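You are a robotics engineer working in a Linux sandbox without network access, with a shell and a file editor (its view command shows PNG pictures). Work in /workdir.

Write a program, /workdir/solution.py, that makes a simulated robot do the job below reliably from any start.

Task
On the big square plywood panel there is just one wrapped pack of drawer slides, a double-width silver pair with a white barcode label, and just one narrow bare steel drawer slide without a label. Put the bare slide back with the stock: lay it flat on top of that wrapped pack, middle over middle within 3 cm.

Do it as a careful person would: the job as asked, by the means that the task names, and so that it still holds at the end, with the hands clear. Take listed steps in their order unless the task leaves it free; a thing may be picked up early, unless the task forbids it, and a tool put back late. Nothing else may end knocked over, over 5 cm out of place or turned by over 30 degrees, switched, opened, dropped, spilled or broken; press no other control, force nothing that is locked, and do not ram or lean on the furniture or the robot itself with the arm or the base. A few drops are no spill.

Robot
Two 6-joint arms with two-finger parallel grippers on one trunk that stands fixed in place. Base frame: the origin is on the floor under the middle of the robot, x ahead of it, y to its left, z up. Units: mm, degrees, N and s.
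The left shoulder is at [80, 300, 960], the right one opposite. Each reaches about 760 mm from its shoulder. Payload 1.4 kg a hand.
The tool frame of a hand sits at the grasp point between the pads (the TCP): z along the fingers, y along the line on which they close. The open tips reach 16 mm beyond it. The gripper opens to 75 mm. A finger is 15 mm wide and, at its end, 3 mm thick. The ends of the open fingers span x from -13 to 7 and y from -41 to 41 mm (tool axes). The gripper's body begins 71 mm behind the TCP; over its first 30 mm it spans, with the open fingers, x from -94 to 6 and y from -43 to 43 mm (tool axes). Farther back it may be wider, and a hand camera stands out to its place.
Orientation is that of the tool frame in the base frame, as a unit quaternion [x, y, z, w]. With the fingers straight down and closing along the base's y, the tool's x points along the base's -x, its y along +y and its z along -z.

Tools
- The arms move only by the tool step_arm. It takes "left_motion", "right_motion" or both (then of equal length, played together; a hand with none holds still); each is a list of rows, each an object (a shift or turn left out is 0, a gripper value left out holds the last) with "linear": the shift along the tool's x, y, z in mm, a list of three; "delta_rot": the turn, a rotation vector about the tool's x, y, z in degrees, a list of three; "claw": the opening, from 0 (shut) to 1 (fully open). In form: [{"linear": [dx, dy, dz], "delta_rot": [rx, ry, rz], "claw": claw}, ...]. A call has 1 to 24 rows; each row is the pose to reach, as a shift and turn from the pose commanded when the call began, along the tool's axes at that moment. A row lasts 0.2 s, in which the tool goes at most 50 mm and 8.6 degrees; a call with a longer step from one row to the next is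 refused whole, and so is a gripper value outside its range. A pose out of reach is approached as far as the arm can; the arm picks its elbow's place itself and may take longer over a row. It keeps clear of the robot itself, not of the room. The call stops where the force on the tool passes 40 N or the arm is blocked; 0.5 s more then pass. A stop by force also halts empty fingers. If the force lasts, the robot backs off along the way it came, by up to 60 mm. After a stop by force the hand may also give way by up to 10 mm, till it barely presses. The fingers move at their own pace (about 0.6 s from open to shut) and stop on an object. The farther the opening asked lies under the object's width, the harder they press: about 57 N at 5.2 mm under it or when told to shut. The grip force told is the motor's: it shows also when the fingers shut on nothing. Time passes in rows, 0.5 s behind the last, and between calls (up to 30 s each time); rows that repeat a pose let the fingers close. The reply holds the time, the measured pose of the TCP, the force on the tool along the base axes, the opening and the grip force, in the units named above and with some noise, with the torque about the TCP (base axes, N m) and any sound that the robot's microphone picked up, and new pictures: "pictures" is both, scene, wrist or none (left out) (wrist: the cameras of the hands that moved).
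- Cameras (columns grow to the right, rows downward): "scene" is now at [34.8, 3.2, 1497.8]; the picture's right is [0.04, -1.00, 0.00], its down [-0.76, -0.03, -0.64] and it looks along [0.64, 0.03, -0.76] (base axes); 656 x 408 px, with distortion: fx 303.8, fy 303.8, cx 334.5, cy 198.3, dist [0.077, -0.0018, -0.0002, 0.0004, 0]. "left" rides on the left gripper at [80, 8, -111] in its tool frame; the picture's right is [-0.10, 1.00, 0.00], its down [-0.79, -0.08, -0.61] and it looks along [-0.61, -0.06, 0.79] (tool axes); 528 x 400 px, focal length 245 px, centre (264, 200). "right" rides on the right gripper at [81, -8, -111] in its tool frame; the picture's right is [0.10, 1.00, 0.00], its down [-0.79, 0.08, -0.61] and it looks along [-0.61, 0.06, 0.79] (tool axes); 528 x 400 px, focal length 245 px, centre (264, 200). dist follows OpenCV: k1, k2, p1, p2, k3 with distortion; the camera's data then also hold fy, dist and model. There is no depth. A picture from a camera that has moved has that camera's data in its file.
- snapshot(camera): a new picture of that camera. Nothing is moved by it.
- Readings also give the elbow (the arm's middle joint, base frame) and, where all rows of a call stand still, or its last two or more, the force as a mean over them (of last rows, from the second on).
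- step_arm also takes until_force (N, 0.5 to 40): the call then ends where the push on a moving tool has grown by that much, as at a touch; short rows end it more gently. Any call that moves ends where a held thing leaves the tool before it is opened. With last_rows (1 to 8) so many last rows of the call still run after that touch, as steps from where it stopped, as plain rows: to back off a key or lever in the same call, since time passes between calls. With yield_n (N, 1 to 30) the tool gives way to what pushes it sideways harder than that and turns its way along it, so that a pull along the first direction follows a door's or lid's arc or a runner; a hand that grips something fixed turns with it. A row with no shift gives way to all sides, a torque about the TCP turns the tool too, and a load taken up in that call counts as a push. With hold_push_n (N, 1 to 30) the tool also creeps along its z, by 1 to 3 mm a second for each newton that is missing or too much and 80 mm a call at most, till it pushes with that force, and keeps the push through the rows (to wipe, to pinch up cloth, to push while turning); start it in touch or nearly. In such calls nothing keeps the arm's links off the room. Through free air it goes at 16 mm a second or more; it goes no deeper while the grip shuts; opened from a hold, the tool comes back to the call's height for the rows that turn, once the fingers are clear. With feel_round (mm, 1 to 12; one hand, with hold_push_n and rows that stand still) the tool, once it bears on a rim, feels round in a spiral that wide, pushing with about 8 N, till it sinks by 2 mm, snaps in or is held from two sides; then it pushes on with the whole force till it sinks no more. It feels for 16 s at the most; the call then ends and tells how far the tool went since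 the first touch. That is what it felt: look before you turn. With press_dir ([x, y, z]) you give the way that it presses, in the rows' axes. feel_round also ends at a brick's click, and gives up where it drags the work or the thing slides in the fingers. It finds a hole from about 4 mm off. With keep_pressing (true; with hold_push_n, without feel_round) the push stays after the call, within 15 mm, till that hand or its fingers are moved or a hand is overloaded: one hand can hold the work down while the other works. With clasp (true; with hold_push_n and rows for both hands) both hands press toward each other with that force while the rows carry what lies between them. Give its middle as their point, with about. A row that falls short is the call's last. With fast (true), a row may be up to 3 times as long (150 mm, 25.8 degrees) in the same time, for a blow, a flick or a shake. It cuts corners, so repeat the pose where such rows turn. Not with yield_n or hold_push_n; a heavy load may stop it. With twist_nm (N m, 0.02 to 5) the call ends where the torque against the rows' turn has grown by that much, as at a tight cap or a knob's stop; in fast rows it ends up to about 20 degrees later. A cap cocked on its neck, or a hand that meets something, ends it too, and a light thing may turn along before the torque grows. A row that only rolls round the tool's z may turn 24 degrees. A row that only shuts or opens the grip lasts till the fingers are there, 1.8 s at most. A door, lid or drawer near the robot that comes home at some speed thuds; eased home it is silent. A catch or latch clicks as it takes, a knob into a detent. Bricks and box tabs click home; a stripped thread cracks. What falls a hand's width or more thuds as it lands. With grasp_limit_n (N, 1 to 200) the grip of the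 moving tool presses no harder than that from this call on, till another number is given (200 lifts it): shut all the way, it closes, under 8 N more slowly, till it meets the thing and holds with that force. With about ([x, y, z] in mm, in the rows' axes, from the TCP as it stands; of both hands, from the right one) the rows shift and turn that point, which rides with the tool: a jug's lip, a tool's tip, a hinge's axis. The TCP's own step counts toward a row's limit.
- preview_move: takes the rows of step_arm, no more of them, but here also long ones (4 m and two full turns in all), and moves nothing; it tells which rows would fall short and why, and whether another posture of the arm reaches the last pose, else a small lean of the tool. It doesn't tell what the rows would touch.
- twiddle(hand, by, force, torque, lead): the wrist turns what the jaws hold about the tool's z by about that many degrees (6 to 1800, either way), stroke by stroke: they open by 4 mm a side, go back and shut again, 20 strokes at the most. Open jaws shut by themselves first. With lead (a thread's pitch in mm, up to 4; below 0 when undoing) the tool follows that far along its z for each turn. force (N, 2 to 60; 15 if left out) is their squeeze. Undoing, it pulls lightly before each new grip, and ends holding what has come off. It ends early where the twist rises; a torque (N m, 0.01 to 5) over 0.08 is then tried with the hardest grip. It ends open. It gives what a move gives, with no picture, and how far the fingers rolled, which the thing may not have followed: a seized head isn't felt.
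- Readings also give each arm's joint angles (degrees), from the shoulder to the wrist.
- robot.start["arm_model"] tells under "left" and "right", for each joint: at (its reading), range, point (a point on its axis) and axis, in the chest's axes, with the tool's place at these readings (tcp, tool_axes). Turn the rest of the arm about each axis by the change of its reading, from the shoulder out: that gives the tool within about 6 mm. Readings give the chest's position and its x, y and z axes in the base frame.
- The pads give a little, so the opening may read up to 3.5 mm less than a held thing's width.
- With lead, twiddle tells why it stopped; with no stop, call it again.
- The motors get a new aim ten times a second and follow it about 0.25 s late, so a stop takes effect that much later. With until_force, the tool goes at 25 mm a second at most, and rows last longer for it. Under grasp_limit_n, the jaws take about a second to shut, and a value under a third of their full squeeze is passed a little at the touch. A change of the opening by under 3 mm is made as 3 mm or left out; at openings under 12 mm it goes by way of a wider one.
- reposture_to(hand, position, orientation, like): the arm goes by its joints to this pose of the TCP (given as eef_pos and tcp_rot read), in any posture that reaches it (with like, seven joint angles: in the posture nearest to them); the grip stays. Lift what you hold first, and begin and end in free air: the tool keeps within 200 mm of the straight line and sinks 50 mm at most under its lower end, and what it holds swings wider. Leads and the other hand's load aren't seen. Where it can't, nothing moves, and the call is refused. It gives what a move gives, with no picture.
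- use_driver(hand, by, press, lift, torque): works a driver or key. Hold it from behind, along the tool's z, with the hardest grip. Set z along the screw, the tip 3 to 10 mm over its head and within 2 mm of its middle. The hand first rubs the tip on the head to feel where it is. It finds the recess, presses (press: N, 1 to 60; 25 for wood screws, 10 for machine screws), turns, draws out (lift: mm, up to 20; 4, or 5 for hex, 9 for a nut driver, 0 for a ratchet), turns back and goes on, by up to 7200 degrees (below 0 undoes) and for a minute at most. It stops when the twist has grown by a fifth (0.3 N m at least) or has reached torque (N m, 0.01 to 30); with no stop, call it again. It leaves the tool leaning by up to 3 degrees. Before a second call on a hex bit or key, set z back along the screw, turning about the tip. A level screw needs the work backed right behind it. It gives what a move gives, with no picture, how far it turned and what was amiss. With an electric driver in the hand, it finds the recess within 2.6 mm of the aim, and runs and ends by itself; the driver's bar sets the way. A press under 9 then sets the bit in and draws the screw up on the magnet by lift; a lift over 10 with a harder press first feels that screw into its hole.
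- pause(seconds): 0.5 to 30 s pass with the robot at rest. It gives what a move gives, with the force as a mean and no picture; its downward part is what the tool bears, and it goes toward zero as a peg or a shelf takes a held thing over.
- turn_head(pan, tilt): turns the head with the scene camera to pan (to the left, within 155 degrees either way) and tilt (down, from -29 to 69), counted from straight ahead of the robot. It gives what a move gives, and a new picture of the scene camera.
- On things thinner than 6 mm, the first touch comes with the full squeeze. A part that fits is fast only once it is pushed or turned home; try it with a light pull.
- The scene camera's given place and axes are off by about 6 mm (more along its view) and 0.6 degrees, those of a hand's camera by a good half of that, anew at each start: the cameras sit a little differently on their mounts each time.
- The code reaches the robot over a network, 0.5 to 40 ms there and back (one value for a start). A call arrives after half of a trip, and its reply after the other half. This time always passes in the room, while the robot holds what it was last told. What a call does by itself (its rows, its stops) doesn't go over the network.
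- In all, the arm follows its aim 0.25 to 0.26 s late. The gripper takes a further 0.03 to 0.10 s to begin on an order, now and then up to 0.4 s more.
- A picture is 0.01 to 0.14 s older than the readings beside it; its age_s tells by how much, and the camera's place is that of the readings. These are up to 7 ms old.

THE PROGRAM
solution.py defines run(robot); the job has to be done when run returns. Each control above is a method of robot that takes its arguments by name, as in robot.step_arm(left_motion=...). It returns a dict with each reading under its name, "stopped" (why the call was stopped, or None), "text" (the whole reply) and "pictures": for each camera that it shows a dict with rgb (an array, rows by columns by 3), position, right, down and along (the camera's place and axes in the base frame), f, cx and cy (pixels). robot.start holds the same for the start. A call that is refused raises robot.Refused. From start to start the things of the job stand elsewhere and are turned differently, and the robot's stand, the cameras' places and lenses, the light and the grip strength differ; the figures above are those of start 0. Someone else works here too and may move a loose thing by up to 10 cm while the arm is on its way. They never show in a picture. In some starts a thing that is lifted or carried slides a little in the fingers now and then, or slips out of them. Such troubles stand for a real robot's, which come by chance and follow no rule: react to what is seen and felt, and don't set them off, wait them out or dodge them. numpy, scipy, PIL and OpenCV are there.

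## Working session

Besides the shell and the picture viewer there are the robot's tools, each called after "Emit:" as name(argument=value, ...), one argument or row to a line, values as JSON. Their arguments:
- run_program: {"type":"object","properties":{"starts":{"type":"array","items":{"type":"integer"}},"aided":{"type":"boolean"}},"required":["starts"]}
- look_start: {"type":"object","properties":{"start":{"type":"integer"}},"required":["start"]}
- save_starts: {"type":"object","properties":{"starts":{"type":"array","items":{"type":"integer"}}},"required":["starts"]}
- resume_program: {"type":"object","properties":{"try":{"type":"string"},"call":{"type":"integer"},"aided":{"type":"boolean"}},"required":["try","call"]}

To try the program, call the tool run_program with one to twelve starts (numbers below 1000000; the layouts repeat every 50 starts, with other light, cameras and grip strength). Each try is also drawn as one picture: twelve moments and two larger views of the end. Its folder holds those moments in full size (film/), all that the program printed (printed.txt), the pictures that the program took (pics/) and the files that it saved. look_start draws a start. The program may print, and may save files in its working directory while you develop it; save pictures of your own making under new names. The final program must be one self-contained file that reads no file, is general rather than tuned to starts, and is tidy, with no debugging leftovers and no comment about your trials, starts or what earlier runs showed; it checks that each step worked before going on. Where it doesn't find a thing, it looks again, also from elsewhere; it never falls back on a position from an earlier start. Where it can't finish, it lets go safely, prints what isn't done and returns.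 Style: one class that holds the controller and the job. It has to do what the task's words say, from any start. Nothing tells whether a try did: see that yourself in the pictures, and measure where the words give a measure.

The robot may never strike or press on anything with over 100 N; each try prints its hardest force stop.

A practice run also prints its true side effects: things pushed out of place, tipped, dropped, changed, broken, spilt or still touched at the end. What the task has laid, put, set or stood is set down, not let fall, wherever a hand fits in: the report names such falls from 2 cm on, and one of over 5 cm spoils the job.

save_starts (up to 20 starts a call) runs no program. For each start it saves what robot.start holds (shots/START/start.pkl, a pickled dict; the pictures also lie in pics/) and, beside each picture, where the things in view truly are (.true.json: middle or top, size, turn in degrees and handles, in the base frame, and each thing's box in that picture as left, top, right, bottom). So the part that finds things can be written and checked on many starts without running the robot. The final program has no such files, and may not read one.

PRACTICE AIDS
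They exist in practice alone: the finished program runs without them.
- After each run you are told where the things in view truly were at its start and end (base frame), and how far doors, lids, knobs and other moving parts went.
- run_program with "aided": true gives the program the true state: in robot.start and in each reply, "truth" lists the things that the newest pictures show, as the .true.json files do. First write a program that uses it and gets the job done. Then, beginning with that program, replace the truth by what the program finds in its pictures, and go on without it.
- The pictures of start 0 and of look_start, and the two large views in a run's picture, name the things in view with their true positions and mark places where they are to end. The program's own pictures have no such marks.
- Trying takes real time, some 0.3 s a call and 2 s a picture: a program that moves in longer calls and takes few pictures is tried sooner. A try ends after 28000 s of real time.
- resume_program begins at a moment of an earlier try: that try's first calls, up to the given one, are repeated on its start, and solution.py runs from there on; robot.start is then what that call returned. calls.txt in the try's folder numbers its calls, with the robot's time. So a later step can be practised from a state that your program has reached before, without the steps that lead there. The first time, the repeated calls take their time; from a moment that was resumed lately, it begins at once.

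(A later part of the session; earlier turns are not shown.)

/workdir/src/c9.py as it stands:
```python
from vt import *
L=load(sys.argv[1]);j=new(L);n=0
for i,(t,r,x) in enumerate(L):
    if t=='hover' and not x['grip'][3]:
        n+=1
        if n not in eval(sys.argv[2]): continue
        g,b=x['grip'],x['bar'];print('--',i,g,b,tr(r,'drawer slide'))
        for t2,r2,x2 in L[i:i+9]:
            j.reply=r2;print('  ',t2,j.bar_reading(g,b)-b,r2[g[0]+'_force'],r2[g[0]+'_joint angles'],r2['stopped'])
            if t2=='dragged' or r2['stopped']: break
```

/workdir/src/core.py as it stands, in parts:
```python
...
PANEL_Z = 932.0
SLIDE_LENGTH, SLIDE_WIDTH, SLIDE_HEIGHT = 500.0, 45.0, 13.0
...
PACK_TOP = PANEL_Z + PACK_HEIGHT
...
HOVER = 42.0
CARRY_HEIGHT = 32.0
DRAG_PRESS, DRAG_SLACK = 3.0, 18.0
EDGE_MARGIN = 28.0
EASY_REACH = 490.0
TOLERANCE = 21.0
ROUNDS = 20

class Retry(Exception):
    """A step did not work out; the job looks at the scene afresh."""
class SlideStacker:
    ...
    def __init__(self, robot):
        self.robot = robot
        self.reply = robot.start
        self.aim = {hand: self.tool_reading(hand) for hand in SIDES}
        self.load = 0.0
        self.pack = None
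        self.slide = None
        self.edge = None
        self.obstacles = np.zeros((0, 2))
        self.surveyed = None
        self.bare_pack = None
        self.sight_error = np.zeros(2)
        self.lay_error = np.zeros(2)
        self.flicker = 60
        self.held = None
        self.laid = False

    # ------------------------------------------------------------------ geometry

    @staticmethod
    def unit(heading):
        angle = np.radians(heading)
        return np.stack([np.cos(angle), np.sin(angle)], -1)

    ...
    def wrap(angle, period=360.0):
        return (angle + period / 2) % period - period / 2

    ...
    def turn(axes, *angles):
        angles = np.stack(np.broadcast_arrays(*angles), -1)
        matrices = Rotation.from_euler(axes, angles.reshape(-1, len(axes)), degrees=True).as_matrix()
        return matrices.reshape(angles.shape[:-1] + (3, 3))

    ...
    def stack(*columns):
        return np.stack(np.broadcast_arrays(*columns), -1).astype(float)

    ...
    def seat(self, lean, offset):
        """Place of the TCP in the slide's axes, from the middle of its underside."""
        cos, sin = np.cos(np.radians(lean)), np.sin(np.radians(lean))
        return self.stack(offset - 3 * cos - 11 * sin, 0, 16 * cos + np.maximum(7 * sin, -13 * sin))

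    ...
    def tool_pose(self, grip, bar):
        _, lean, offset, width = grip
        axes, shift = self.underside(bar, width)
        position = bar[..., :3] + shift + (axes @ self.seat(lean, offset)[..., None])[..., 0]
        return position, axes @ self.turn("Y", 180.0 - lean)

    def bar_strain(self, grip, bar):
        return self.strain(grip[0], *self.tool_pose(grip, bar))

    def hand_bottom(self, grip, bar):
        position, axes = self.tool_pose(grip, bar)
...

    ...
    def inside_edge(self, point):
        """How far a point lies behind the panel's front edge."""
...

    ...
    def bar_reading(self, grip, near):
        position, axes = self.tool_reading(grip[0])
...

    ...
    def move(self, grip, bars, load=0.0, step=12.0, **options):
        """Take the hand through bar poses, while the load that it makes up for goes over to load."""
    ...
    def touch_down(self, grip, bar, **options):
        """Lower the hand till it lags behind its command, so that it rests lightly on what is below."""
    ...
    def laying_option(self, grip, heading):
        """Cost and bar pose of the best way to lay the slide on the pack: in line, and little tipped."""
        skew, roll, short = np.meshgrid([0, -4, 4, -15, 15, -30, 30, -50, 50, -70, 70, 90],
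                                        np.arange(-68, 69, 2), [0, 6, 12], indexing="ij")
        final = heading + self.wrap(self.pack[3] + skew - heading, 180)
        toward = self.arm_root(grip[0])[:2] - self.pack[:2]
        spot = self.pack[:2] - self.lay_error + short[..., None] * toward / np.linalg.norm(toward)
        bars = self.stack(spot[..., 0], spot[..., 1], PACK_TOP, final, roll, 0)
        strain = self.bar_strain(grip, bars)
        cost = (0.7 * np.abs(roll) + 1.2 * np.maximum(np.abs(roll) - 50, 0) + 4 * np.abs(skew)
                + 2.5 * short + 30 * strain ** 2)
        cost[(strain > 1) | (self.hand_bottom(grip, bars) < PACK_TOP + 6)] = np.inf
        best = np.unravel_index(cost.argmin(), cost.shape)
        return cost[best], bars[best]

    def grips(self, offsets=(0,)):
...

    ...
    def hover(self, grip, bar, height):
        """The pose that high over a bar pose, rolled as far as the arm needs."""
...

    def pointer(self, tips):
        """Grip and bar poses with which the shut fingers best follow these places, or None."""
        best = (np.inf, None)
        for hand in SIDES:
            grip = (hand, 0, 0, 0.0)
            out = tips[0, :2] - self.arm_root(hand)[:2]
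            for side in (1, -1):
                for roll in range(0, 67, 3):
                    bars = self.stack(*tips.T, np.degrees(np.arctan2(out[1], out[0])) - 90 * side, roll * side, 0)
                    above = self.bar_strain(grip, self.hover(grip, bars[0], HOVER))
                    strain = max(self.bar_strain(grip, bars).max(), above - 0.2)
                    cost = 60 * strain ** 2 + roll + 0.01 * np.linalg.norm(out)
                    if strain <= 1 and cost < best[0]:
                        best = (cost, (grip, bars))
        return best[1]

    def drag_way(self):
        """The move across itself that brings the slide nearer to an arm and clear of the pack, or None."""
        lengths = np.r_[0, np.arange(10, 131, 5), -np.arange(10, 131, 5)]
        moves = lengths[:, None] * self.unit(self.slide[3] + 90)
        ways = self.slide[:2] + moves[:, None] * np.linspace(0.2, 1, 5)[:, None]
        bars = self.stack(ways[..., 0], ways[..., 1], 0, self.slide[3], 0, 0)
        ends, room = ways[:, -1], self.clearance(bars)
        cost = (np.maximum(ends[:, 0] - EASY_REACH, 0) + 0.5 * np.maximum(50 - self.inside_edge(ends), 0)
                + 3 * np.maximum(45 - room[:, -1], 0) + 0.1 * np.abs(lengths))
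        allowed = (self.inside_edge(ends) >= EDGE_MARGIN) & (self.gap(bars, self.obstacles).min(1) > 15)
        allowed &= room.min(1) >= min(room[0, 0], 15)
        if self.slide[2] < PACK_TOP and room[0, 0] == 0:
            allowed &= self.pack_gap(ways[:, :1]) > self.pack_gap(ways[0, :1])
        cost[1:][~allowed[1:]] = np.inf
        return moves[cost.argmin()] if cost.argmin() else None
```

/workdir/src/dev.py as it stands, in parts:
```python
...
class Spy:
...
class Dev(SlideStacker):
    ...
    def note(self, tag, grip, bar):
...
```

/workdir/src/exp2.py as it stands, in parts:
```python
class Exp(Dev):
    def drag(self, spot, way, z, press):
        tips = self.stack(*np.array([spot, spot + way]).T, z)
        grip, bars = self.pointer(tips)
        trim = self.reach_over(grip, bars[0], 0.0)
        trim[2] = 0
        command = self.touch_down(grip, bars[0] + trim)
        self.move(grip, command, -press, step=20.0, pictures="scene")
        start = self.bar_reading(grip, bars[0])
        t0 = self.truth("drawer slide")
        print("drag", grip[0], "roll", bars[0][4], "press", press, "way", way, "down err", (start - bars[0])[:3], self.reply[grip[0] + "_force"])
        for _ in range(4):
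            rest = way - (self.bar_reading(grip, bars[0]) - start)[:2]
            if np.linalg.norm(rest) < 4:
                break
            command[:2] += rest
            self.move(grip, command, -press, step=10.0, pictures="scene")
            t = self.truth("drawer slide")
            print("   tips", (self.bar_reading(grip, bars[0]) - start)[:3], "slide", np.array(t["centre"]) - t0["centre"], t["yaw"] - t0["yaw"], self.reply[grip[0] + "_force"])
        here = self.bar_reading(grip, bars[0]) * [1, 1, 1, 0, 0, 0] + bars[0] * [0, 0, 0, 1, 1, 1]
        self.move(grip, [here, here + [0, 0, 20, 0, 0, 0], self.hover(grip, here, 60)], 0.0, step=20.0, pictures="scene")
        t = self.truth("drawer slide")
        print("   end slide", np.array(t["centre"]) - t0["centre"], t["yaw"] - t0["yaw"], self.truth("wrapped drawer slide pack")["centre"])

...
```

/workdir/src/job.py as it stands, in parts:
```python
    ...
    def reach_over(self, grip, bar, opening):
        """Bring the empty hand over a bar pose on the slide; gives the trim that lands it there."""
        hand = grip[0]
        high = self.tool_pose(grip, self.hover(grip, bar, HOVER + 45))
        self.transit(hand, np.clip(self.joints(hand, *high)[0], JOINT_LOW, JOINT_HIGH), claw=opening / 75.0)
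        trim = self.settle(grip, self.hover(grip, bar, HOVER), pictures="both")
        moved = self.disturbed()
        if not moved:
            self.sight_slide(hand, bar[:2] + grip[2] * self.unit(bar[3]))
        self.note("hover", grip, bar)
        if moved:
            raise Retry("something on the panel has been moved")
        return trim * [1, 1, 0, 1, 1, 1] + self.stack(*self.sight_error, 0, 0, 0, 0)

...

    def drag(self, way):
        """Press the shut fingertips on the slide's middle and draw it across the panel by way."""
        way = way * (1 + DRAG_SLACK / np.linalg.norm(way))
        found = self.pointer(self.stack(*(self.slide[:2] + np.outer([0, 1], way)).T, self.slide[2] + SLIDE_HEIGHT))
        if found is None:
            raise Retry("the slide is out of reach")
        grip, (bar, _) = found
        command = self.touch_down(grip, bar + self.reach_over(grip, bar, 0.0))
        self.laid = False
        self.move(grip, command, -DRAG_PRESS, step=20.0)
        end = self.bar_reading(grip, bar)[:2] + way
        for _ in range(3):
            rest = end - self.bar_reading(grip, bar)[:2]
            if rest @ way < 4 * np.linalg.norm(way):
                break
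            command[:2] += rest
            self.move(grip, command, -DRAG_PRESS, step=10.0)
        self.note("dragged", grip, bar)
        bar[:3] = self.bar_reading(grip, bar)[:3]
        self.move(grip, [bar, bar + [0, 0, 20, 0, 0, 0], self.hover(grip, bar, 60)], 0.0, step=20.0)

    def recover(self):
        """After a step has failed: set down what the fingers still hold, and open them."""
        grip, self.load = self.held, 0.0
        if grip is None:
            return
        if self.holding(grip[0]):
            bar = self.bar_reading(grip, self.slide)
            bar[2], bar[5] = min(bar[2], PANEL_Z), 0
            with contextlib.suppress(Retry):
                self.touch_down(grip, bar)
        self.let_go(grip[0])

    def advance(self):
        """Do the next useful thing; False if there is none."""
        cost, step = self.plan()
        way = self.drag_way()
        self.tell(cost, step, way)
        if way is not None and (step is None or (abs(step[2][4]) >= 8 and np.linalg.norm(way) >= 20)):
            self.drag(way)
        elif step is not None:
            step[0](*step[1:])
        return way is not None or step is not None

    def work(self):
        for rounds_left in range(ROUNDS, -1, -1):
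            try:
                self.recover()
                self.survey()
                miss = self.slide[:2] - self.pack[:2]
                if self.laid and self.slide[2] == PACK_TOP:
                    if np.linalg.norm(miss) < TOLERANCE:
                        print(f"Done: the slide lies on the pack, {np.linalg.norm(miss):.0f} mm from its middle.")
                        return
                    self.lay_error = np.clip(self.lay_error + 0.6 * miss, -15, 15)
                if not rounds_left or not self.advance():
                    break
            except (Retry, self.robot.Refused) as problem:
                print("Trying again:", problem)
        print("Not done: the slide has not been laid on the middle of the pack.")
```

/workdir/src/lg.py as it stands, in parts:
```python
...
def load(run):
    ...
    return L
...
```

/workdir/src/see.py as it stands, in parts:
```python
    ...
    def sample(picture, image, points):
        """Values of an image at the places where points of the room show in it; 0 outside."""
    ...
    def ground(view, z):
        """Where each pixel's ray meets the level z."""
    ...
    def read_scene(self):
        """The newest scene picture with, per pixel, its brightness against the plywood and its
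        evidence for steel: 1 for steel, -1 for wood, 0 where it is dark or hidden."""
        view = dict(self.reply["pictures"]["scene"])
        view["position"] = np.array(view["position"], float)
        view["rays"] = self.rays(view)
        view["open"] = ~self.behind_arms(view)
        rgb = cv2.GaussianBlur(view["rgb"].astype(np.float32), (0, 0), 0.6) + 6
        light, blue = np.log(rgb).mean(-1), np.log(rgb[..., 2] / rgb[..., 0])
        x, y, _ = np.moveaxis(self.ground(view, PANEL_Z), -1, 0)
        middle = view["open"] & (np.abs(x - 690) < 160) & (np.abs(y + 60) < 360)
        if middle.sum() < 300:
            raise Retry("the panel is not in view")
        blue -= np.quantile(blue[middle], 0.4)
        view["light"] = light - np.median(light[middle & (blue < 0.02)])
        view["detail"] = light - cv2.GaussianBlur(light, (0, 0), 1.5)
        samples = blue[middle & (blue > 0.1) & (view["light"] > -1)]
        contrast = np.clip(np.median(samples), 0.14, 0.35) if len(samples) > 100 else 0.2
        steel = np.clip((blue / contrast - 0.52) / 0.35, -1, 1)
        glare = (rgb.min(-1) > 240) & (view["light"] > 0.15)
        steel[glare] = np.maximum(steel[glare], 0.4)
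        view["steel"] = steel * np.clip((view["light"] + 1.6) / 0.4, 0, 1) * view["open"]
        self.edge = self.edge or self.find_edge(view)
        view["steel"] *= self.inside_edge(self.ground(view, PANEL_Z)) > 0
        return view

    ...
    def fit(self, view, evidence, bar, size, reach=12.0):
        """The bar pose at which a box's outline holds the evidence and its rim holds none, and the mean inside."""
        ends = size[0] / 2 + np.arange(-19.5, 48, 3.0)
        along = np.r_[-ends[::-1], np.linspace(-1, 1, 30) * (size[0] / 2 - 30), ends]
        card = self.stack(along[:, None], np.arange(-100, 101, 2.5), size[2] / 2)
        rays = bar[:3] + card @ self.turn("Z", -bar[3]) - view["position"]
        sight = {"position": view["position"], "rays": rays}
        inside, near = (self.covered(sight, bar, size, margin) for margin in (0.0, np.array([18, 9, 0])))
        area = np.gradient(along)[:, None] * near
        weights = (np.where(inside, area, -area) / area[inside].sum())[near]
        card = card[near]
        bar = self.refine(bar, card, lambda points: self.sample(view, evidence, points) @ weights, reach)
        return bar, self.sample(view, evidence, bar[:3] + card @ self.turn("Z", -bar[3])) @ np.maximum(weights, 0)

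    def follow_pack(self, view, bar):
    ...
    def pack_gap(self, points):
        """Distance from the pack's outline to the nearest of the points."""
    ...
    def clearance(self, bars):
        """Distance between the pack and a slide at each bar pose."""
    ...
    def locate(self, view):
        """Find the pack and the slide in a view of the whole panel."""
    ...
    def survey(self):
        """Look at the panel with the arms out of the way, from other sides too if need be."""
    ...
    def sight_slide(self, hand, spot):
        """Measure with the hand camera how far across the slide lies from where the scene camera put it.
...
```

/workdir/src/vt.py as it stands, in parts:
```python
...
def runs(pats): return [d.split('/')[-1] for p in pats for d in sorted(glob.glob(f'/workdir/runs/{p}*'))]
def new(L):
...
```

```bash
cd /workdir/src; mkdir -p v2; cp core.py see.py job.py dev.py drop.py v2/; python - <<'EOF'
import re
c=open('core.py').read();s=open('see.py').read();j=open('job.py').read()
def rep(t,a,b):
    assert t.count(a)==1,(t.count(a),a)
    return t.replace(a,b)
c=rep(c,'''DRAG_PRESS, DRAG_SLACK = 3.0, 18.0
EDGE_MARGIN = 28.0
EASY_REACH = 490.0
TOLERANCE = 21.0
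ROUNDS = 20''','''TRAILING = 0.02
DRAG_PRESS, DRAG_SLACK = 3.0, 13.0
EDGE_MARGIN = 32.0
EASY_REACH = 515.0
TOLERANCE = 23.0
ROUNDS = 30''')
c=rep(c,'''        self.laid = False

''','''        self.laid = False
        self.stalls = 0

''')
c=rep(c,'''        position = bar[..., :3] + shift + (axes @ self.seat(lean, offset)[..., None])[..., 0]
''','''        position = bar[..., :3] + shift + (axes @ self.seat(lean, offset)[..., None])[..., 0]
        position[..., :2] += self.sight_error
''')
c=rep(c,'''        spot = self.pack[:2] - self.lay_error + short[..., None] * toward / np.linalg.norm(toward)
''','''        middle = self.pack[:2] + TRAILING * (self.pack - self.slide)[:2] - self.lay_error
        spot = middle + short[..., None] * toward / np.linalg.norm(toward)
''')
a=c.index('    def pointer(');b=c.index('    def drag_way(')
c=c[:a]+'''    def pointer(self, tips):
        """Grip and first bar pose with which the shut fingers best follow these places, or None.

        The tips catch in the slide's channel only where they stand about in line with it.
        """
        skew, roll = np.meshgrid([0, -15, 15, -30, 30, -45, 45], np.arange(-66, 67, 3), indexing="ij")
        best = (np.inf, None)
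        for (hand, lean, offset, _), heading in self.grips():
            grip = (hand, lean, offset, 0.0)
            bars = self.stack(*tips.T, heading + skew[..., None], roll[..., None], 0)
            first = bars[..., 0, :]
            above = np.min([self.bar_strain(grip, first + [0, 0, HOVER, 0, extra, 0]) for extra in (-14, 0, 14)], 0)
            strain = np.maximum(self.bar_strain(grip, bars).max(-1), above - 0.2)
            cost = 60 * strain ** 2 + np.abs(roll) + 0.03 * skew ** 2 + 0.01 * lean ** 2
            cost[(strain > 1) | (self.hand_bottom(grip, first) < tips[0, 2] - 8)] = np.inf
            pick = np.unravel_index(cost.argmin(), cost.shape)
            if cost[pick] < best[0]:
                best = (cost[pick], (grip, first[pick]))
        return best[1]

'''+c[b:]
j=rep(j,"        return trim * [1, 1, 0, 1, 1, 1] + self.stack(*self.sight_error, 0, 0, 0, 0)","        return trim * [1, 1, 0, 1, 1, 1]")
j=rep(j,'''        way = way * (1 + DRAG_SLACK / np.linalg.norm(way))
        found = self.pointer(self.stack(*(self.slide[:2] + np.outer([0, 1], way)).T, self.slide[2] + SLIDE_HEIGHT))
''','''        forward = way / np.linalg.norm(way)
        way = way + DRAG_SLACK * forward
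        spot = self.slide[:2] + (0, -7, 7)[self.stalls % 3] * forward
        press = DRAG_PRESS + 2 * min(self.stalls, 2)
        found = self.pointer(self.stack(*(spot + np.outer([0, 1], way)).T, self.slide[2] + SLIDE_HEIGHT))
''')
j=rep(j,"        grip, (bar, _) = found","        grip, bar = found")
j=j.replace("-DRAG_PRESS, step","-press, step")
j=rep(j,'''        if way is not None and (step is None or (abs(step[2][4]) >= 8 and np.linalg.norm(way) >= 20)):
''','''        awkward = step is not None and abs(step[2][4]) >= 8 and self.slide[2] < PACK_TOP and not self.stalls
        if way is not None and (step is None or (awkward and np.linalg.norm(way) >= 20)):
''')
j=rep(j,'''                self.survey()
''','''                before = self.slide
                self.survey()
                stayed = before is not None and np.linalg.norm((self.slide - before)[:2]) < 7
                self.stalls = self.stalls + 1 if stayed else 0
''')
s=rep(s,'''        view["steel"] *= self.inside_edge(self.ground(view, PANEL_Z)) > 0
''','''        view["panel"] = view["open"] & (self.inside_edge(self.ground(view, PANEL_Z)) > 0)
        view["steel"] *= view["panel"]
''')
s=rep(s,'''        return bar, self.sample(view, evidence, bar[:3] + card @ self.turn("Z", -bar[3])) @ np.maximum(weights, 0)
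''','''        points = bar[:3] + card @ self.turn("Z", -bar[3])
        total, seen = (self.sample(view, image, points) @ np.maximum(weights, 0) for image in (evidence, view["panel"] * 1.0))
        return bar, total / max(seen, 0.5)
''')
open('core.py','w').write(c);open('see.py','w').write(s);open('job.py','w').write(j)
EOF
cat > d3.py <<'EOF'
from vt import *
for run in runs(sys.argv[1:]):
    L=load(run);j=new(L);last=None
    for i,(t,r,x) in enumerate(L):
        if t=='hover' and not x['grip'][3]:
            j.slide,j.pack=x['slide'],x['pack']
            if last is not None and np.linalg.norm(last-j.slide)<10: continue
            last=j.slide
            n=j.unit(j.slide[3]+90);n*=-np.sign(n[0]);t0=time.time()
            f=j.pointer(j.stack(*(j.slide[:2]+np.outer([0,1],n*90)).T,j.slide[2]+13))
            print(run,j.slide[:4],'old',x['grip'][0],x['bar'][4],round(j.wrap(x['bar'][3]-j.slide[3],180)),'new',f and (f[0][:2],f[1][4],round(j.wrap(f[1][3]-j.slide[3],180))),round(time.time()-t0,2))
EOF
python d3.py 015 017; grep -n "" /workdir/runs/017_start72/calls.txt | sed -n '36,60p' | cut -c1-150
```

```text
017_start52 [755.   91.3 947.   82.6] old left 66.0 -9 new (('left', 0), np.float64(-63.0), 0) 0.19
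017_start52 [712.4  93.3 932.   79.4] old left 51.0 -7 new (('left', 0), np.float64(-51.0), 0) 0.19
017_start52 [687.9  97.4 932.   85. ] old left -45.0 -13 new (('left', 0), np.float64(-45.0), 0) 0.19
017_start52 [587.1 276.1 932.   75. ] old left 18.0 12 new (('left', -10), np.float64(15.0), 0) 0.2
017_start53 [663.7 -50.7 932.   93.7] old right 45.0 19 new (('right', -15), np.float64(39.0), 0) 0.2
017_start53 [517.9 -85.  932.  107.2] old right 15.0 8 new (('right', -10), np.float64(12.0), 0) 0.2
017_start53 [737.2 -34.9 947.   97. ] old right 66.0 14 new (('right', -5), np.float64(63.0), 0) 0.2
017_start53 [606.7 -57.4 932.   98.4] old right 33.0 16 new (('right', -5), np.float64(30.0), 0) 0.2
017_start53 [590.5 -62.4 932.   91.5] old right 30.0 23 new (('right', -30), np.float64(18.0), 0) 0.2
017_start62 [522.4 152.  932.   90.9] old left 12.0 -19 new (('left', -15), np.float64(-6.0), 0) 0.2
017_start62 [679.7 136.7 932.   68. ] old left 42.0 7 new (('left', 0), np.float64(42.0), 0) 0.2
017_start62 [561.5 186.9 932.   70.4] old left 15.0 7 new (('left', 0), np.float64(15.0), 0) 0.27
017_start68 [502.3  -6.9 932.   91.4] old right 18.0 32 new (('right', 25), np.float64(-12.0), 0) 0.25
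017_start72 [606.7 139.6 947.  112.7] old left 30.0 -39 new (('left', 30), np.float64(21.0), 0) 0.2
017_start72 [562.1 128.9 932.  114.8] old left -18.0 -44 new (('left', 35), np.float64(3.0), 0) 0.2
36:36 84.1 s step_arm
37:37 84.8 s reposture_to
38:38 85.8 s turn_head
39:39 94.2 s step_arm
40:40 96.9 s step_arm
41:41 98.2 s step_arm
42:42 99.1 s step_arm
43:43 100.8 s step_arm
44:44 102.0 s step_arm
45:45 102.7 s step_arm
46:46 103.4 s step_arm
47:47 104.1 s step_arm
48:48 107.6 s step_arm
49:49 109.4 s step_arm
50:50 114.7 s step_arm
51:51 116.5 s step_arm
52:52 117.2 s reposture_to
53:53 118.2 s turn_head
54:54 128.5 s step_arm
55:55 129.4 s step_arm
56:56 130.8 s step_arm
57:57 131.5 s step_arm
58:58 132.9 s step_arm
59:59 134.0 s step_arm
60:60 134.7 s step_arm
```

```bash
cd /workdir/src; cat core.py see.py job.py dev.py > ../solution.py; python c6.py 2>&1 | tail -3; cat c6.py
```

```text
from vt import *
from multiprocessing import Pool
def one(run):
    L=load(run);j=new(L);out=run[4:]
    for i,(tag,r,x) in enumerate(L):
        j.reply=r
        if tag=='survey':
            try: j.locate(j.read_scene())
            except Retry as e: out+=f' FAIL {e}';continue
            es,ep=err(j.slide,tr(r,'drawer slide')),err(j.pack,tr(r,'wrapped drawer slide pack'))
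            out+=f" | {'ON' if j.slide[2]>940 else 'S'}{(es-ep).round().astype(int)} m{j.match:.2f}"
        elif tag in('hover','over') and r.get('pictures'):
            j.flicker=60
            j.disturbed(x['bar'] if tag=='over' else None);out+=f" {tag[0]}:{j.count}"
            if tag=='hover':
                j.aim[x['grip'][0]]=x['aim'];j.match=0
                j.sight_slide(x['grip'][0],j.slide[:2]+x['grip'][2]*j.unit(x['bar'][3]) if x['grip'][3] else j.slide[:2]);out+=f" w{j.sight_error.round().astype(int)}/{j.match:.2f}"
    return out.replace('[ ','[').replace('  ',' ')
with Pool(2) as p: print('\n'.join(p.map(one,runs(sys.argv[1:]))))
```

Emit:
resume_program(
  try="017_start72",
  call=53,
  aided=true,
)

```text
start 72: the program ran to its end; ended at 426 s after 124 calls; force stops 0; side effects: drawer slide was let fall 3 cm into its place; picture: runs/018_start72/film.png
truly, at the start (base frame, mm): drawer slide middle [366.0, -124.0, 938.0], turned 90.0 degrees; wrapped drawer slide pack middle [627.0, 158.0, 939.0], turned 114.0 degrees; slide inner rail middle [366.0, -129.0, 942.0], slid to -0.0 (shut 0.0, open 240.0); tape measure middle [600.0, -400.0, 965.0], turned 90.0 degrees; slide middle rail middle [366.0, -124.0, 936.0], slid to -0.0 (shut 0.0, open 240.0)
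truly, at the end (base frame, mm): drawer slide middle [567.0, 127.0, 947.0], turned 114.0 degrees; wrapped drawer slide pack middle [628.0, 158.0, 939.0], turned 114.0 degrees; tape measure middle [600.0, -400.0, 965.0], turned 90.0 degrees
truly, parts that move: slide inner rail slides from 0 (shut) to 240 (open) mm: -0 at the start, -0 to -0 on the way, 0 at the end; slide middle rail slides from 0 (shut) to 240 (open) mm: -0 at the start, -0 to 0.1 on the way, 0 at the end
 not found
Trying again: the slide and the pack are not both in sight
Looking again: the slide was not found
Looking again: the slide was not found
Looking again: the slide was not found
Looking again: the slide was not found
Trying again: the slide and the pack are not both in sight
Looking again: the slide was not found
Looking again: the slide was not found
Looking again: the slide was not found
Looking again: the slide was not found
Trying again: the slide and the pack are not both in sight
Looking again: the slide was not found
Looking again: the slide was not found
Looking again: the slide was not found
Looking again: the slide was not found
Trying again: the slide and the pack are not both in sight
Looking again: the slide was not found
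Looking again: the slide was not found
Looking again: the slide was not found
Looking again: the slide was not found
Trying again: the slide and the pack are not both in sight
Looking again: the slide was not found
Looking again: the slide was not found
Looking again: the slide was not found
Looking again: the slide was not found
Trying again: the slide and the pack are not both in sight
Looking again: the slide was not found
Looking again: the slide was not found
Looking again: the slide was not found
Looking again: the slide was not found
Trying again: the slide and the pack are not both in sight
Looking again: the slide was not found
Looking again: the slide was not found
Looking again: the slide was not found
Looking again: the slide was not found
Trying again: the slide and the pack are not both in sight
Looking again: the slide was not found
Looking again: the slide was not found
Looking again: the slide was not found
Looking again: the slide was not found
Trying again: the slide and the pack are not both in sight
Looking again: the slide was not found
Looking again: the slide was not found
Looking again: the slide was not found
Looking again: the slide was not found
Trying again: the slide and the pack are not both in sight
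Looking again: the slide was not found
Looking again: the slide was not found
Looking again: the slide was not found
Looking again: the slide was not found
Trying again: the slide and the pack are not both in sight
Looking again: the slide was not found
Looking again: the slide was not found
Looking again: the slide was not found
Looking again: the slide was not found
Trying again: the slide and the pack are not both in sight
Not done: the slide has not been laid on the middle of the pack.
```

```bash
cd /workdir/src; cat > res.py <<'EOF'


def run(robot):
    spy = Spy(robot)
    job = Dev(spy)
    for tag, reply, x in pickle.load(open("/workdir/runs/RUN/log.pkl", "rb"))[:CALL]:
        if tag == "survey":
            job.reply = reply
            job.locate(job.read_scene())
    job.reply = robot.start
    print("RESUMED")
    try:
        job.work()
    finally:
        pickle.dump(spy.log, open("log.pkl", "wb"))
EOF
(cat core.py see.py job.py dev.py; sed 's/RUN/017_start72/;s/CALL/53/' res.py) > ../solution.py
```

```text
(no output)
```

Emit:
resume_program(
  try="017_start72",
  call=53,
  aided=true,
)

```text
start 72: the program ran to its end; ended at 406 s after 144 calls; force stops 1, the hardest at 40 N; side effects: none; picture: runs/019_start72/film.png
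truly, at the start (base frame, mm): drawer slide middle [366.0, -124.0, 938.0], turned 90.0 degrees; wrapped drawer slide pack middle [627.0, 158.0, 939.0], turned 114.0 degrees; slide inner rail middle [366.0, -129.0, 942.0], slid to -0.0 (shut 0.0, open 240.0); tape measure middle [600.0, -400.0, 965.0], turned 90.0 degrees; slide middle rail middle [366.0, -124.0, 936.0], slid to -0.0 (shut 0.0, open 240.0)
truly, at the end (base frame, mm): drawer slide middle [619.0, 156.0, 953.0], turned 114.0 degrees; wrapped drawer slide pack middle [628.0, 158.0, 939.0], turned 114.0 degrees; tape measure middle [600.0, -400.0, 965.0], turned 90.0 degrees
truly, parts that move: slide inner rail slides from 0 (shut) to 240 (open) mm: -0 at the start, -0 to 0.1 on the way, 0 at the end; slide middle rail slides from 0 (shut) to 240 (open) mm: -0 at the start, -0 to 0.1 on the way, 0 at the end
S [368 -124 932  90] m0.67 e47 gap 182 miss [-256 -282] TRUE [-261 -282] z938 t0 yaw-24 abs[2 0]
S [520 36 932 104] m0.60 e203 gap 30 miss [-104 -121] TRUE [-109 -121] z938 t0 yaw-11 abs[2 0]
S [606 139 947 112] m0.81 e291 gap 0 miss [-18 -18] TRUE [-21 -16] z953 t0 yaw-2 abs[0 -2]
RESUMED
S [562 128 932 114] m0.86 e247 gap 0 miss [-62 -30] TRUE [-61 -31] z947 t23 yaw0 abs[-4 1]
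 plan inf DRAG [-49.9 -23.2]
 hover n0 w[0 0]/0.86
S [562 127 932 114] m0.85 e247 gap 1 miss [-62 -31] TRUE [-61 -31] z947 t23 yaw0 abs[-4 0]
 plan inf DRAG [-49.9 -23.2]
 hover n0 w[0 0]/0.85
Trying again: stopped in row 7 (left hand): the force on the tool passed its limit at 40 N (the readings are from after the stop); the commanded pose is now the measured one
S [561 125 932 114] m0.84 e246 gap 2 miss [-63 -32] TRUE [-61 -32] z946 t22 yaw0 abs[-5 0]
 plan inf DRAG [-49.9 -23.2]
 hover n0 w[0 0]/0.84
S [561 125 932 115] m0.83 e246 gap 2 miss [-63 -33] TRUE [-62 -32] z946 t22 yaw0 abs[-4 0]
 plan inf DRAG [-49.8 -23.3]
 hover n0 w[0 0]/0.83
S [560 127 932 114] m0.83 e245 gap 2 miss [-64 -31] TRUE [-62 -32] z946 t22 yaw0 abs[-5 1]
 plan inf DRAG [-45.3 -21.1]
 hover n0 w[0 0]/0.83
S [562 124 932 115] m0.83 e246 gap 3 miss [-63 -34] TRUE [-62 -32] z946 t22 yaw0 abs[-3 -1]
 plan inf DRAG [-49.8 -23.3]
 hover n0 w[0 0]/0.83
S [555 124 932 113] m0.94 e240 gap 4 miss [-69 -34] TRUE [-71 -37] z938 t0 yaw-1 abs[-1 3]
 plan inf DRAG [-41.1 -18.2]
 hover n0 w[0 0]/0.94
S [519 104 932 112] m0.59 e204 gap 41 miss [-105 -54] TRUE [-110 -53] z938 t0 yaw-2 abs[1 0]
 plan 18.0 lay ('left', 35, 0) 0 [627 159 -64  18] DRAG [-9.2 -3.9]
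 hover n0 w[-2 -1]/1.01
Trying again: stopped in row 10 (left hand): the held thing left the tool; the commanded pose is now the measured one
S [518 109 932 112] m0.59 e203 gap 38 miss [-106 -49] TRUE [-110 -48] z938 t0 yaw-2 abs[0 0]
 plan 18.0 lay ('left', 35, 0) 0 [627 159 -64  18] DRAG [-9.2 -3.8]
 hover n0 w[-1 -1]/0.95
 over n0 foot 972 z 989
S [617 155 947 114] m0.91 e303 gap 0 miss [-7 -3] TRUE [-9 -2] z953 t0 yaw0 abs[-1 0]
Done: the slide lies on the pack, 8 mm from its middle.
```

```bash
cd /workdir/src; python d1.py 019; python c9.py 019_start72 '[1,2,6]'; python - <<'EOF'
from vt import *
L=load('019_start72')
ims=[]
n=0
for t,r,x in L:
    if t=='hover' and n in(0,6):
        ims.append(cv2.resize(r['pictures']['left']['rgb'][100:400,100:430,::-1],None,fx=2.2,fy=2.2,interpolation=cv2.INTER_CUBIC))
    n+=t=='hover'
cv2.imwrite('/workdir/pics/m.png',np.hstack(ims))
EOF
```

```text
start72 l z947 t23 gap   0 roll   3 skew   0 land   4 z0  9.2 z1-10.1 went  69 moved   0 dyaw   0 dir[-0.9 -0.4] F0 [-9.5, 1.9, 1.1] F1 [6.7, -0.3, 3.2]
start72 l z946 t22 gap   2 roll   0 skew  -0 land  12 z0  5.4 z1-11.1 went  68 moved   1 dyaw   0 dir[-0.9 -0.4] F0 [-5.0, 1.1, 7.8] F1 [6.7, 0.1, 6.1]
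start72 l z946 t22 gap   2 roll   3 skew   0 land   4 z0  8.5 z1-10.7 went  64 moved   0 dyaw   0 dir[-0.9 -0.4] F0 [2.9, 0.8, 10.0] F1 [6.8, 2.0, 6.4]
start72 l z946 t22 gap   2 roll   3 skew   0 land  -2 z0 10.8 z1-11.2 went  60 moved   0 dyaw   0 dir[-0.9 -0.4] F0 [-6.8, 1.3, 5.6] F1 [4.5, 1.3, 5.3]
start72 l z946 t22 gap   3 roll   0 skew   0 land  11 z0  5.9 z1-11.3 went  69 moved  10 dyaw  -1 dir[-0.9 -0.4] F0 [-1.2, 0.7, 8.4] F1 [4.4, 3.1, 7.2]
start72 l z938 t 0 gap   4 roll   6 skew   0 land   1 z0  0.9 z1 -2.1 went  60 moved  42 dyaw  -1 dir[-0.9 -0.4] F0 [3.2, -0.2, 12.3] F1 [8.4, 0.8, 7.7]
-- 5 ('left', 35, 0, 0.0) [562.4 128.  945.  -65.1   3.    0. ] [567. 127. 114.]
   hover [ 0.6  0.1 42.4  0.1  6.   0. ] [1.7, -1.7, 3.2] [15.2, 38.1, 0.0, 51.8, 60.0, 69.1, -47.1] None
   step_arm [-0.3  0.2 14.8 -0.1 -0.1  0.1] [-6.1, -0.3, -1.8] [13.8, 43.0, 0.0, 48.8, 62.6, 65.1, -46.6] None
   step_arm [ 0.4 -0.5  9.8  0.3  0.2 -0.6] [3.8, -1.4, 7.7] [13.7, 42.0, 0.0, 52.0, 59.8, 64.9, -46.2] None
   step_arm [ 0.3 -0.1  9.9  0.1  0.1 -0.5] [-5.4, 0.8, 0.6] [13.7, 42.0, 0.0, 52.0, 59.9, 64.8, -46.2] None
   step_arm [ 0.1 -0.1  9.2  0.1 -0.2 -0.3] [-9.5, 1.9, 1.1] [13.7, 42.5, 0.0, 51.1, 60.7, 64.8, -46.4] None
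   step_arm [-59.2 -22.5 -10.    0.3  -1.2   1.7] [7.3, -0.6, 3.2] [18.8, 29.6, 0.0, 75.9, 48.9, 67.9, -41.5] None
   dragged [-63.  -27.8 -10.1   0.5  -1.3   1.9] [6.7, -0.3, 3.2] [19.7, 29.3, 0.0, 76.2, 48.8, 68.5, -40.5] None
-- 20 ('left', 35, 0, 0.0) [568.7 130.3 945.  -65.    3.    0. ] [567. 127. 114.]
   hover [-0.2  0.2 38.4  0.1  7.5  0.2] [-11.6, 1.8, -5.0] [15.2, 38.0, 0.0, 53.2, 57.9, 70.2, -47.5] None
   step_arm [ 0.7  0.1 13.4  0.4 -0.2 -0. ] [-13.3, 2.5, -3.8] [13.3, 45.4, 0.0, 45.0, 64.1, 64.9, -46.5] None
   step_arm [ 0.6 -0.7 12.6  0.2 -0.2 -1. ] [4.5, -0.4, 8.4] [13.1, 44.4, 0.0, 47.3, 62.2, 64.2, -46.6] None
   step_arm [ 0.1 -0.9 12.9  0.1 -0.4 -0.8] [-7.7, 0.2, -0.1] [13.1, 44.7, 0.0, 46.6, 62.9, 64.1, -46.5] None
   step_arm [ 0.  -0.8 12.1  0.2 -0.3 -0.6] [6.9, -1.4, 10.1] [13.2, 44.6, 0.0, 46.9, 62.7, 64.3, -46.5] None
   step_arm [-38.6 -14.9  -9.4   0.8  -0.5   1.1] [0.0, 0.6, -0.6] [16.6, 34.4, 0.0, 68.4, 51.3, 67.2, -43.2] stopped in row 7 (left hand): the force on the tool passed its limit at 40 N (the readings are from after the stop); the commanded pose is now the measured one
-- 79 ('left', 35, 0, 0.0) [555.7 121.5 945.  -64.9   0.    0. ] [566. 126. 114.]
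   hover [-0.2 -0.6 38.4  0.   7.7  0.2] [-10.5, 2.1, -5.2] [16.1, 37.6, 0.0, 53.4, 59.7, 69.0, -45.7] None
   step_arm [-0.  -0.9 11.4 -0.1 -0.2 -0. ] [-9.1, 1.5, -3.2] [14.1, 44.8, 0.0, 46.2, 65.3, 63.5, -45.2] None
   step_arm [ 1.  -1.6  7.5  0.1  0.1 -0.5] [5.6, -0.8, 7.9] [14.1, 43.9, 0.0, 48.9, 62.8, 63.3, -44.9] None
   step_arm [ 0.9 -1.5  7.2  0.   0.  -0.4] [-5.2, 0.8, 0.7] [14.1, 44.0, 0.0, 48.9, 62.9, 63.3, -45.0] None
   step_arm [ 0.9 -0.3  5.9  0.2 -0.1 -0.1] [-1.2, 0.7, 8.4] [14.0, 44.2, 0.0, 48.6, 63.2, 63.5, -45.0] None
   step_arm [-47.1 -17.9 -11.1   1.    1.8   1.5] [7.6, -0.2, 6.8] [18.9, 30.7, 0.0, 74.5, 48.7, 68.2, -40.5] None
   step_arm [-57.3 -23.4 -11.3   1.6   2.4   1.7] [7.1, 1.3, 6.4] [20.3, 28.3, 0.0, 78.2, 46.6, 69.6, -38.8] None
   dragged [-62.3 -27.4 -11.3   1.9   2.2   2.2] [4.4, 3.1, 7.2] [21.2, 27.8, 0.0, 78.8, 46.6, 70.3, -37.9] None
```

View /workdir/pics/m.png

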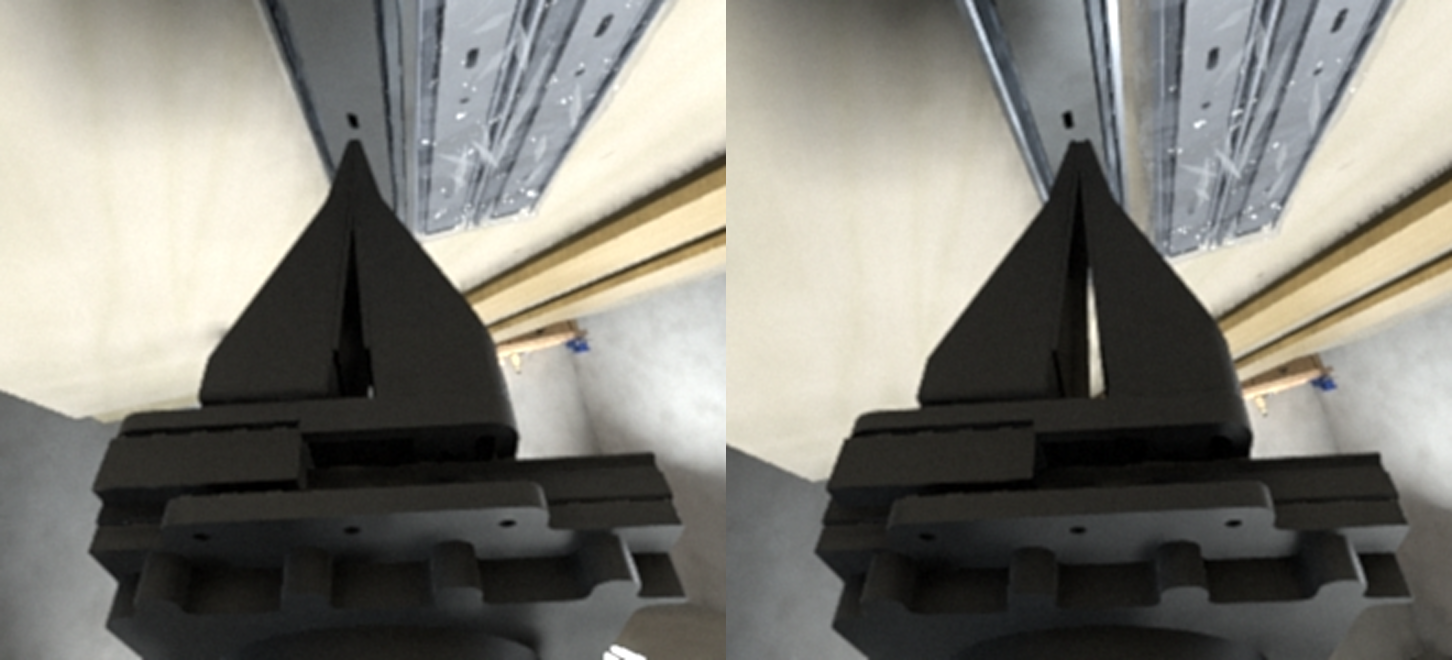

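```bash
cd /workdir/src; python - <<'EOF'
c=open('core.py').read();j=open('job.py').read()
def rep(t,a,b):
    assert t.count(a)==1,(t.count(a),a)
    return t.replace(a,b)
c=rep(c,"DRAG_PRESS, DRAG_SLACK = 3.0, 13.0","DRAG_PRESS, DRAG_SLACK = 6.0, 13.0\nHOOK_BACK = 40.0")
c=rep(c,'''        """Grip and first bar pose with which the shut fingers best follow these places, or None.

        The tips catch in the slide's channel only where they stand about in line with it.
        """
''','''        """Grip and first bar pose with which the shut fingers best follow these places, or None."""
''')
c=rep(c,'''    def drag_way(self):''','''    def drag_holds(self, forward):
        """Where the fingertips can start to draw the slide forward, and how far past its middle they then are.

        They hook behind a slide that may lean on the pack and press on the top of a free one. Where
        the one has not moved it, they try the other.
        """
        holds = [(self.slide[:3] + [0, 0, SLIDE_HEIGHT], DRAG_SLACK)]
        behind = self.slide[:2] - HOOK_BACK * forward
        if (self.clearance(self.slide) < 8) != (self.stalls % 2):
            if self.pack_gap((behind + 6 * self.unit(np.arange(0, 360, 45)))[:, None]).max() == 0:
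                holds.insert(0, (np.r_[behind, PACK_TOP], -SLIDE_WIDTH / 2))
            elif self.pack_gap(np.linspace(behind, self.slide[:2], 5)) > 10:
                holds.insert(0, (np.r_[behind, PANEL_Z], -SLIDE_WIDTH / 2))
        return holds

    def drag_way(self):''')
j=rep(j,"self.sight_slide(hand, bar[:2] + grip[2] * self.unit(bar[3]))","self.sight_slide(hand, self.slide[:2] + grip[2] * self.unit(bar[3]))")
a=j.index('    def drag(');b=j.index('    def recover(')
j=j[:a]+'''    def drag(self, way):
        """Draw the slide across itself by way with the shut fingertips."""
        forward = way / np.linalg.norm(way)
        for tips, lead in self.drag_holds(forward):
            travel = self.slide[:2] + way + lead * forward - tips[:2]
            found = self.pointer(np.array([tips, tips + [*travel, 0]]))
            if found:
                break
        else:
            raise Retry("the slide is out of reach")
        grip, bar = found
        command = self.touch_down(grip, bar + self.reach_over(grip, bar, 0.0))
        self.laid = False
        end = self.bar_reading(grip, bar)[:2] + travel
        if lead < 0:
            command[:2] += min(HOOK_BACK - 5, travel @ forward) * forward
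            self.move(grip, command, self.load, step=8.0)
        self.move(grip, command, -DRAG_PRESS, step=20.0)
        for _ in range(3):
            rest = end - self.bar_reading(grip, bar)[:2]
            if rest @ forward < 4:
                break
            command[:2] += rest
            self.move(grip, command, -DRAG_PRESS, step=8.0)
        self.note("dragged", grip, bar)
        bar[:3] = self.bar_reading(grip, bar)[:3]
        self.move(grip, [bar, bar + [0, 0, 25, 0, 0, 0], self.hover(grip, bar, 60)], 0.0, step=20.0)

'''+j[b:]
open('core.py','w').write(c);open('job.py','w').write(j)
EOF
(cat core.py see.py job.py dev.py; sed 's/RUN/017_start72/;s/CALL/53/' res.py) > ../solution.py
```

```text
(no output)
```

Emit:
resume_program(
  try="017_start72",
  call=53,
  aided=true,
)

```text
start 72: the program ran to its end; ended at 194 s after 37 calls; force stops 0; side effects: none; picture: runs/020_start72/film.png
truly, at the start (base frame, mm): drawer slide middle [366.0, -124.0, 938.0], turned 90.0 degrees; wrapped drawer slide pack middle [627.0, 158.0, 939.0], turned 114.0 degrees; slide inner rail middle [366.0, -129.0, 942.0], slid to -0.0 (shut 0.0, open 240.0); tape measure middle [600.0, -400.0, 965.0], turned 90.0 degrees; slide middle rail middle [366.0, -124.0, 936.0], slid to -0.0 (shut 0.0, open 240.0)
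truly, at the end (base frame, mm): drawer slide middle [623.0, 153.0, 953.0], turned 113.0 degrees; wrapped drawer slide pack middle [628.0, 158.0, 939.0], turned 114.0 degrees; tape measure middle [600.0, -400.0, 965.0], turned 90.0 degrees
truly, parts that move: slide inner rail slides from 0 (shut) to 240 (open) mm: -0 at the start, -0 to -0 on the way, 0 at the end; slide middle rail slides from 0 (shut) to 240 (open) mm: -0 at the start, -0 to -0 on the way, 0 at the end
S [368 -124 932  90] m0.67 e47 gap 182 miss [-256 -282] TRUE [-261 -282] z938 t0 yaw-24 abs[2 0]
S [520 36 932 104] m0.60 e203 gap 30 miss [-104 -121] TRUE [-109 -121] z938 t0 yaw-11 abs[2 0]
S [606 139 947 112] m0.81 e291 gap 0 miss [-18 -18] TRUE [-21 -16] z953 t0 yaw-2 abs[0 -2]
RESUMED
S [562 128 932 114] m0.86 e247 gap 0 miss [-62 -30] TRUE [-61 -31] z947 t23 yaw0 abs[-4 1]
 plan inf DRAG [-49.9 -23.2]
 hover n0 w[0 0]/0.86
S [526 111 932 118] m0.56 e210 gap 26 miss [-99 -47] TRUE [-102 -48] z938 t0 yaw4 abs[0 1]
 plan 18.0 lay ('left', 35, 0) 0 [627 159 -64  18] DRAG [-17.6  -9.6]
 hover n0 w[-1 -1]/0.93
 over n0 foot 961 z 982
S [622 151 947 114] m0.90 e307 gap 0 miss [-2 -7] TRUE [-5 -5] z953 t0 yaw-1 abs[0 -1]
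Done: the slide lies on the pack, 8 mm from its middle.
```

```bash
cd /workdir/src; cat core.py see.py job.py dev.py > ../solution.py
```

```text
(no output)
```

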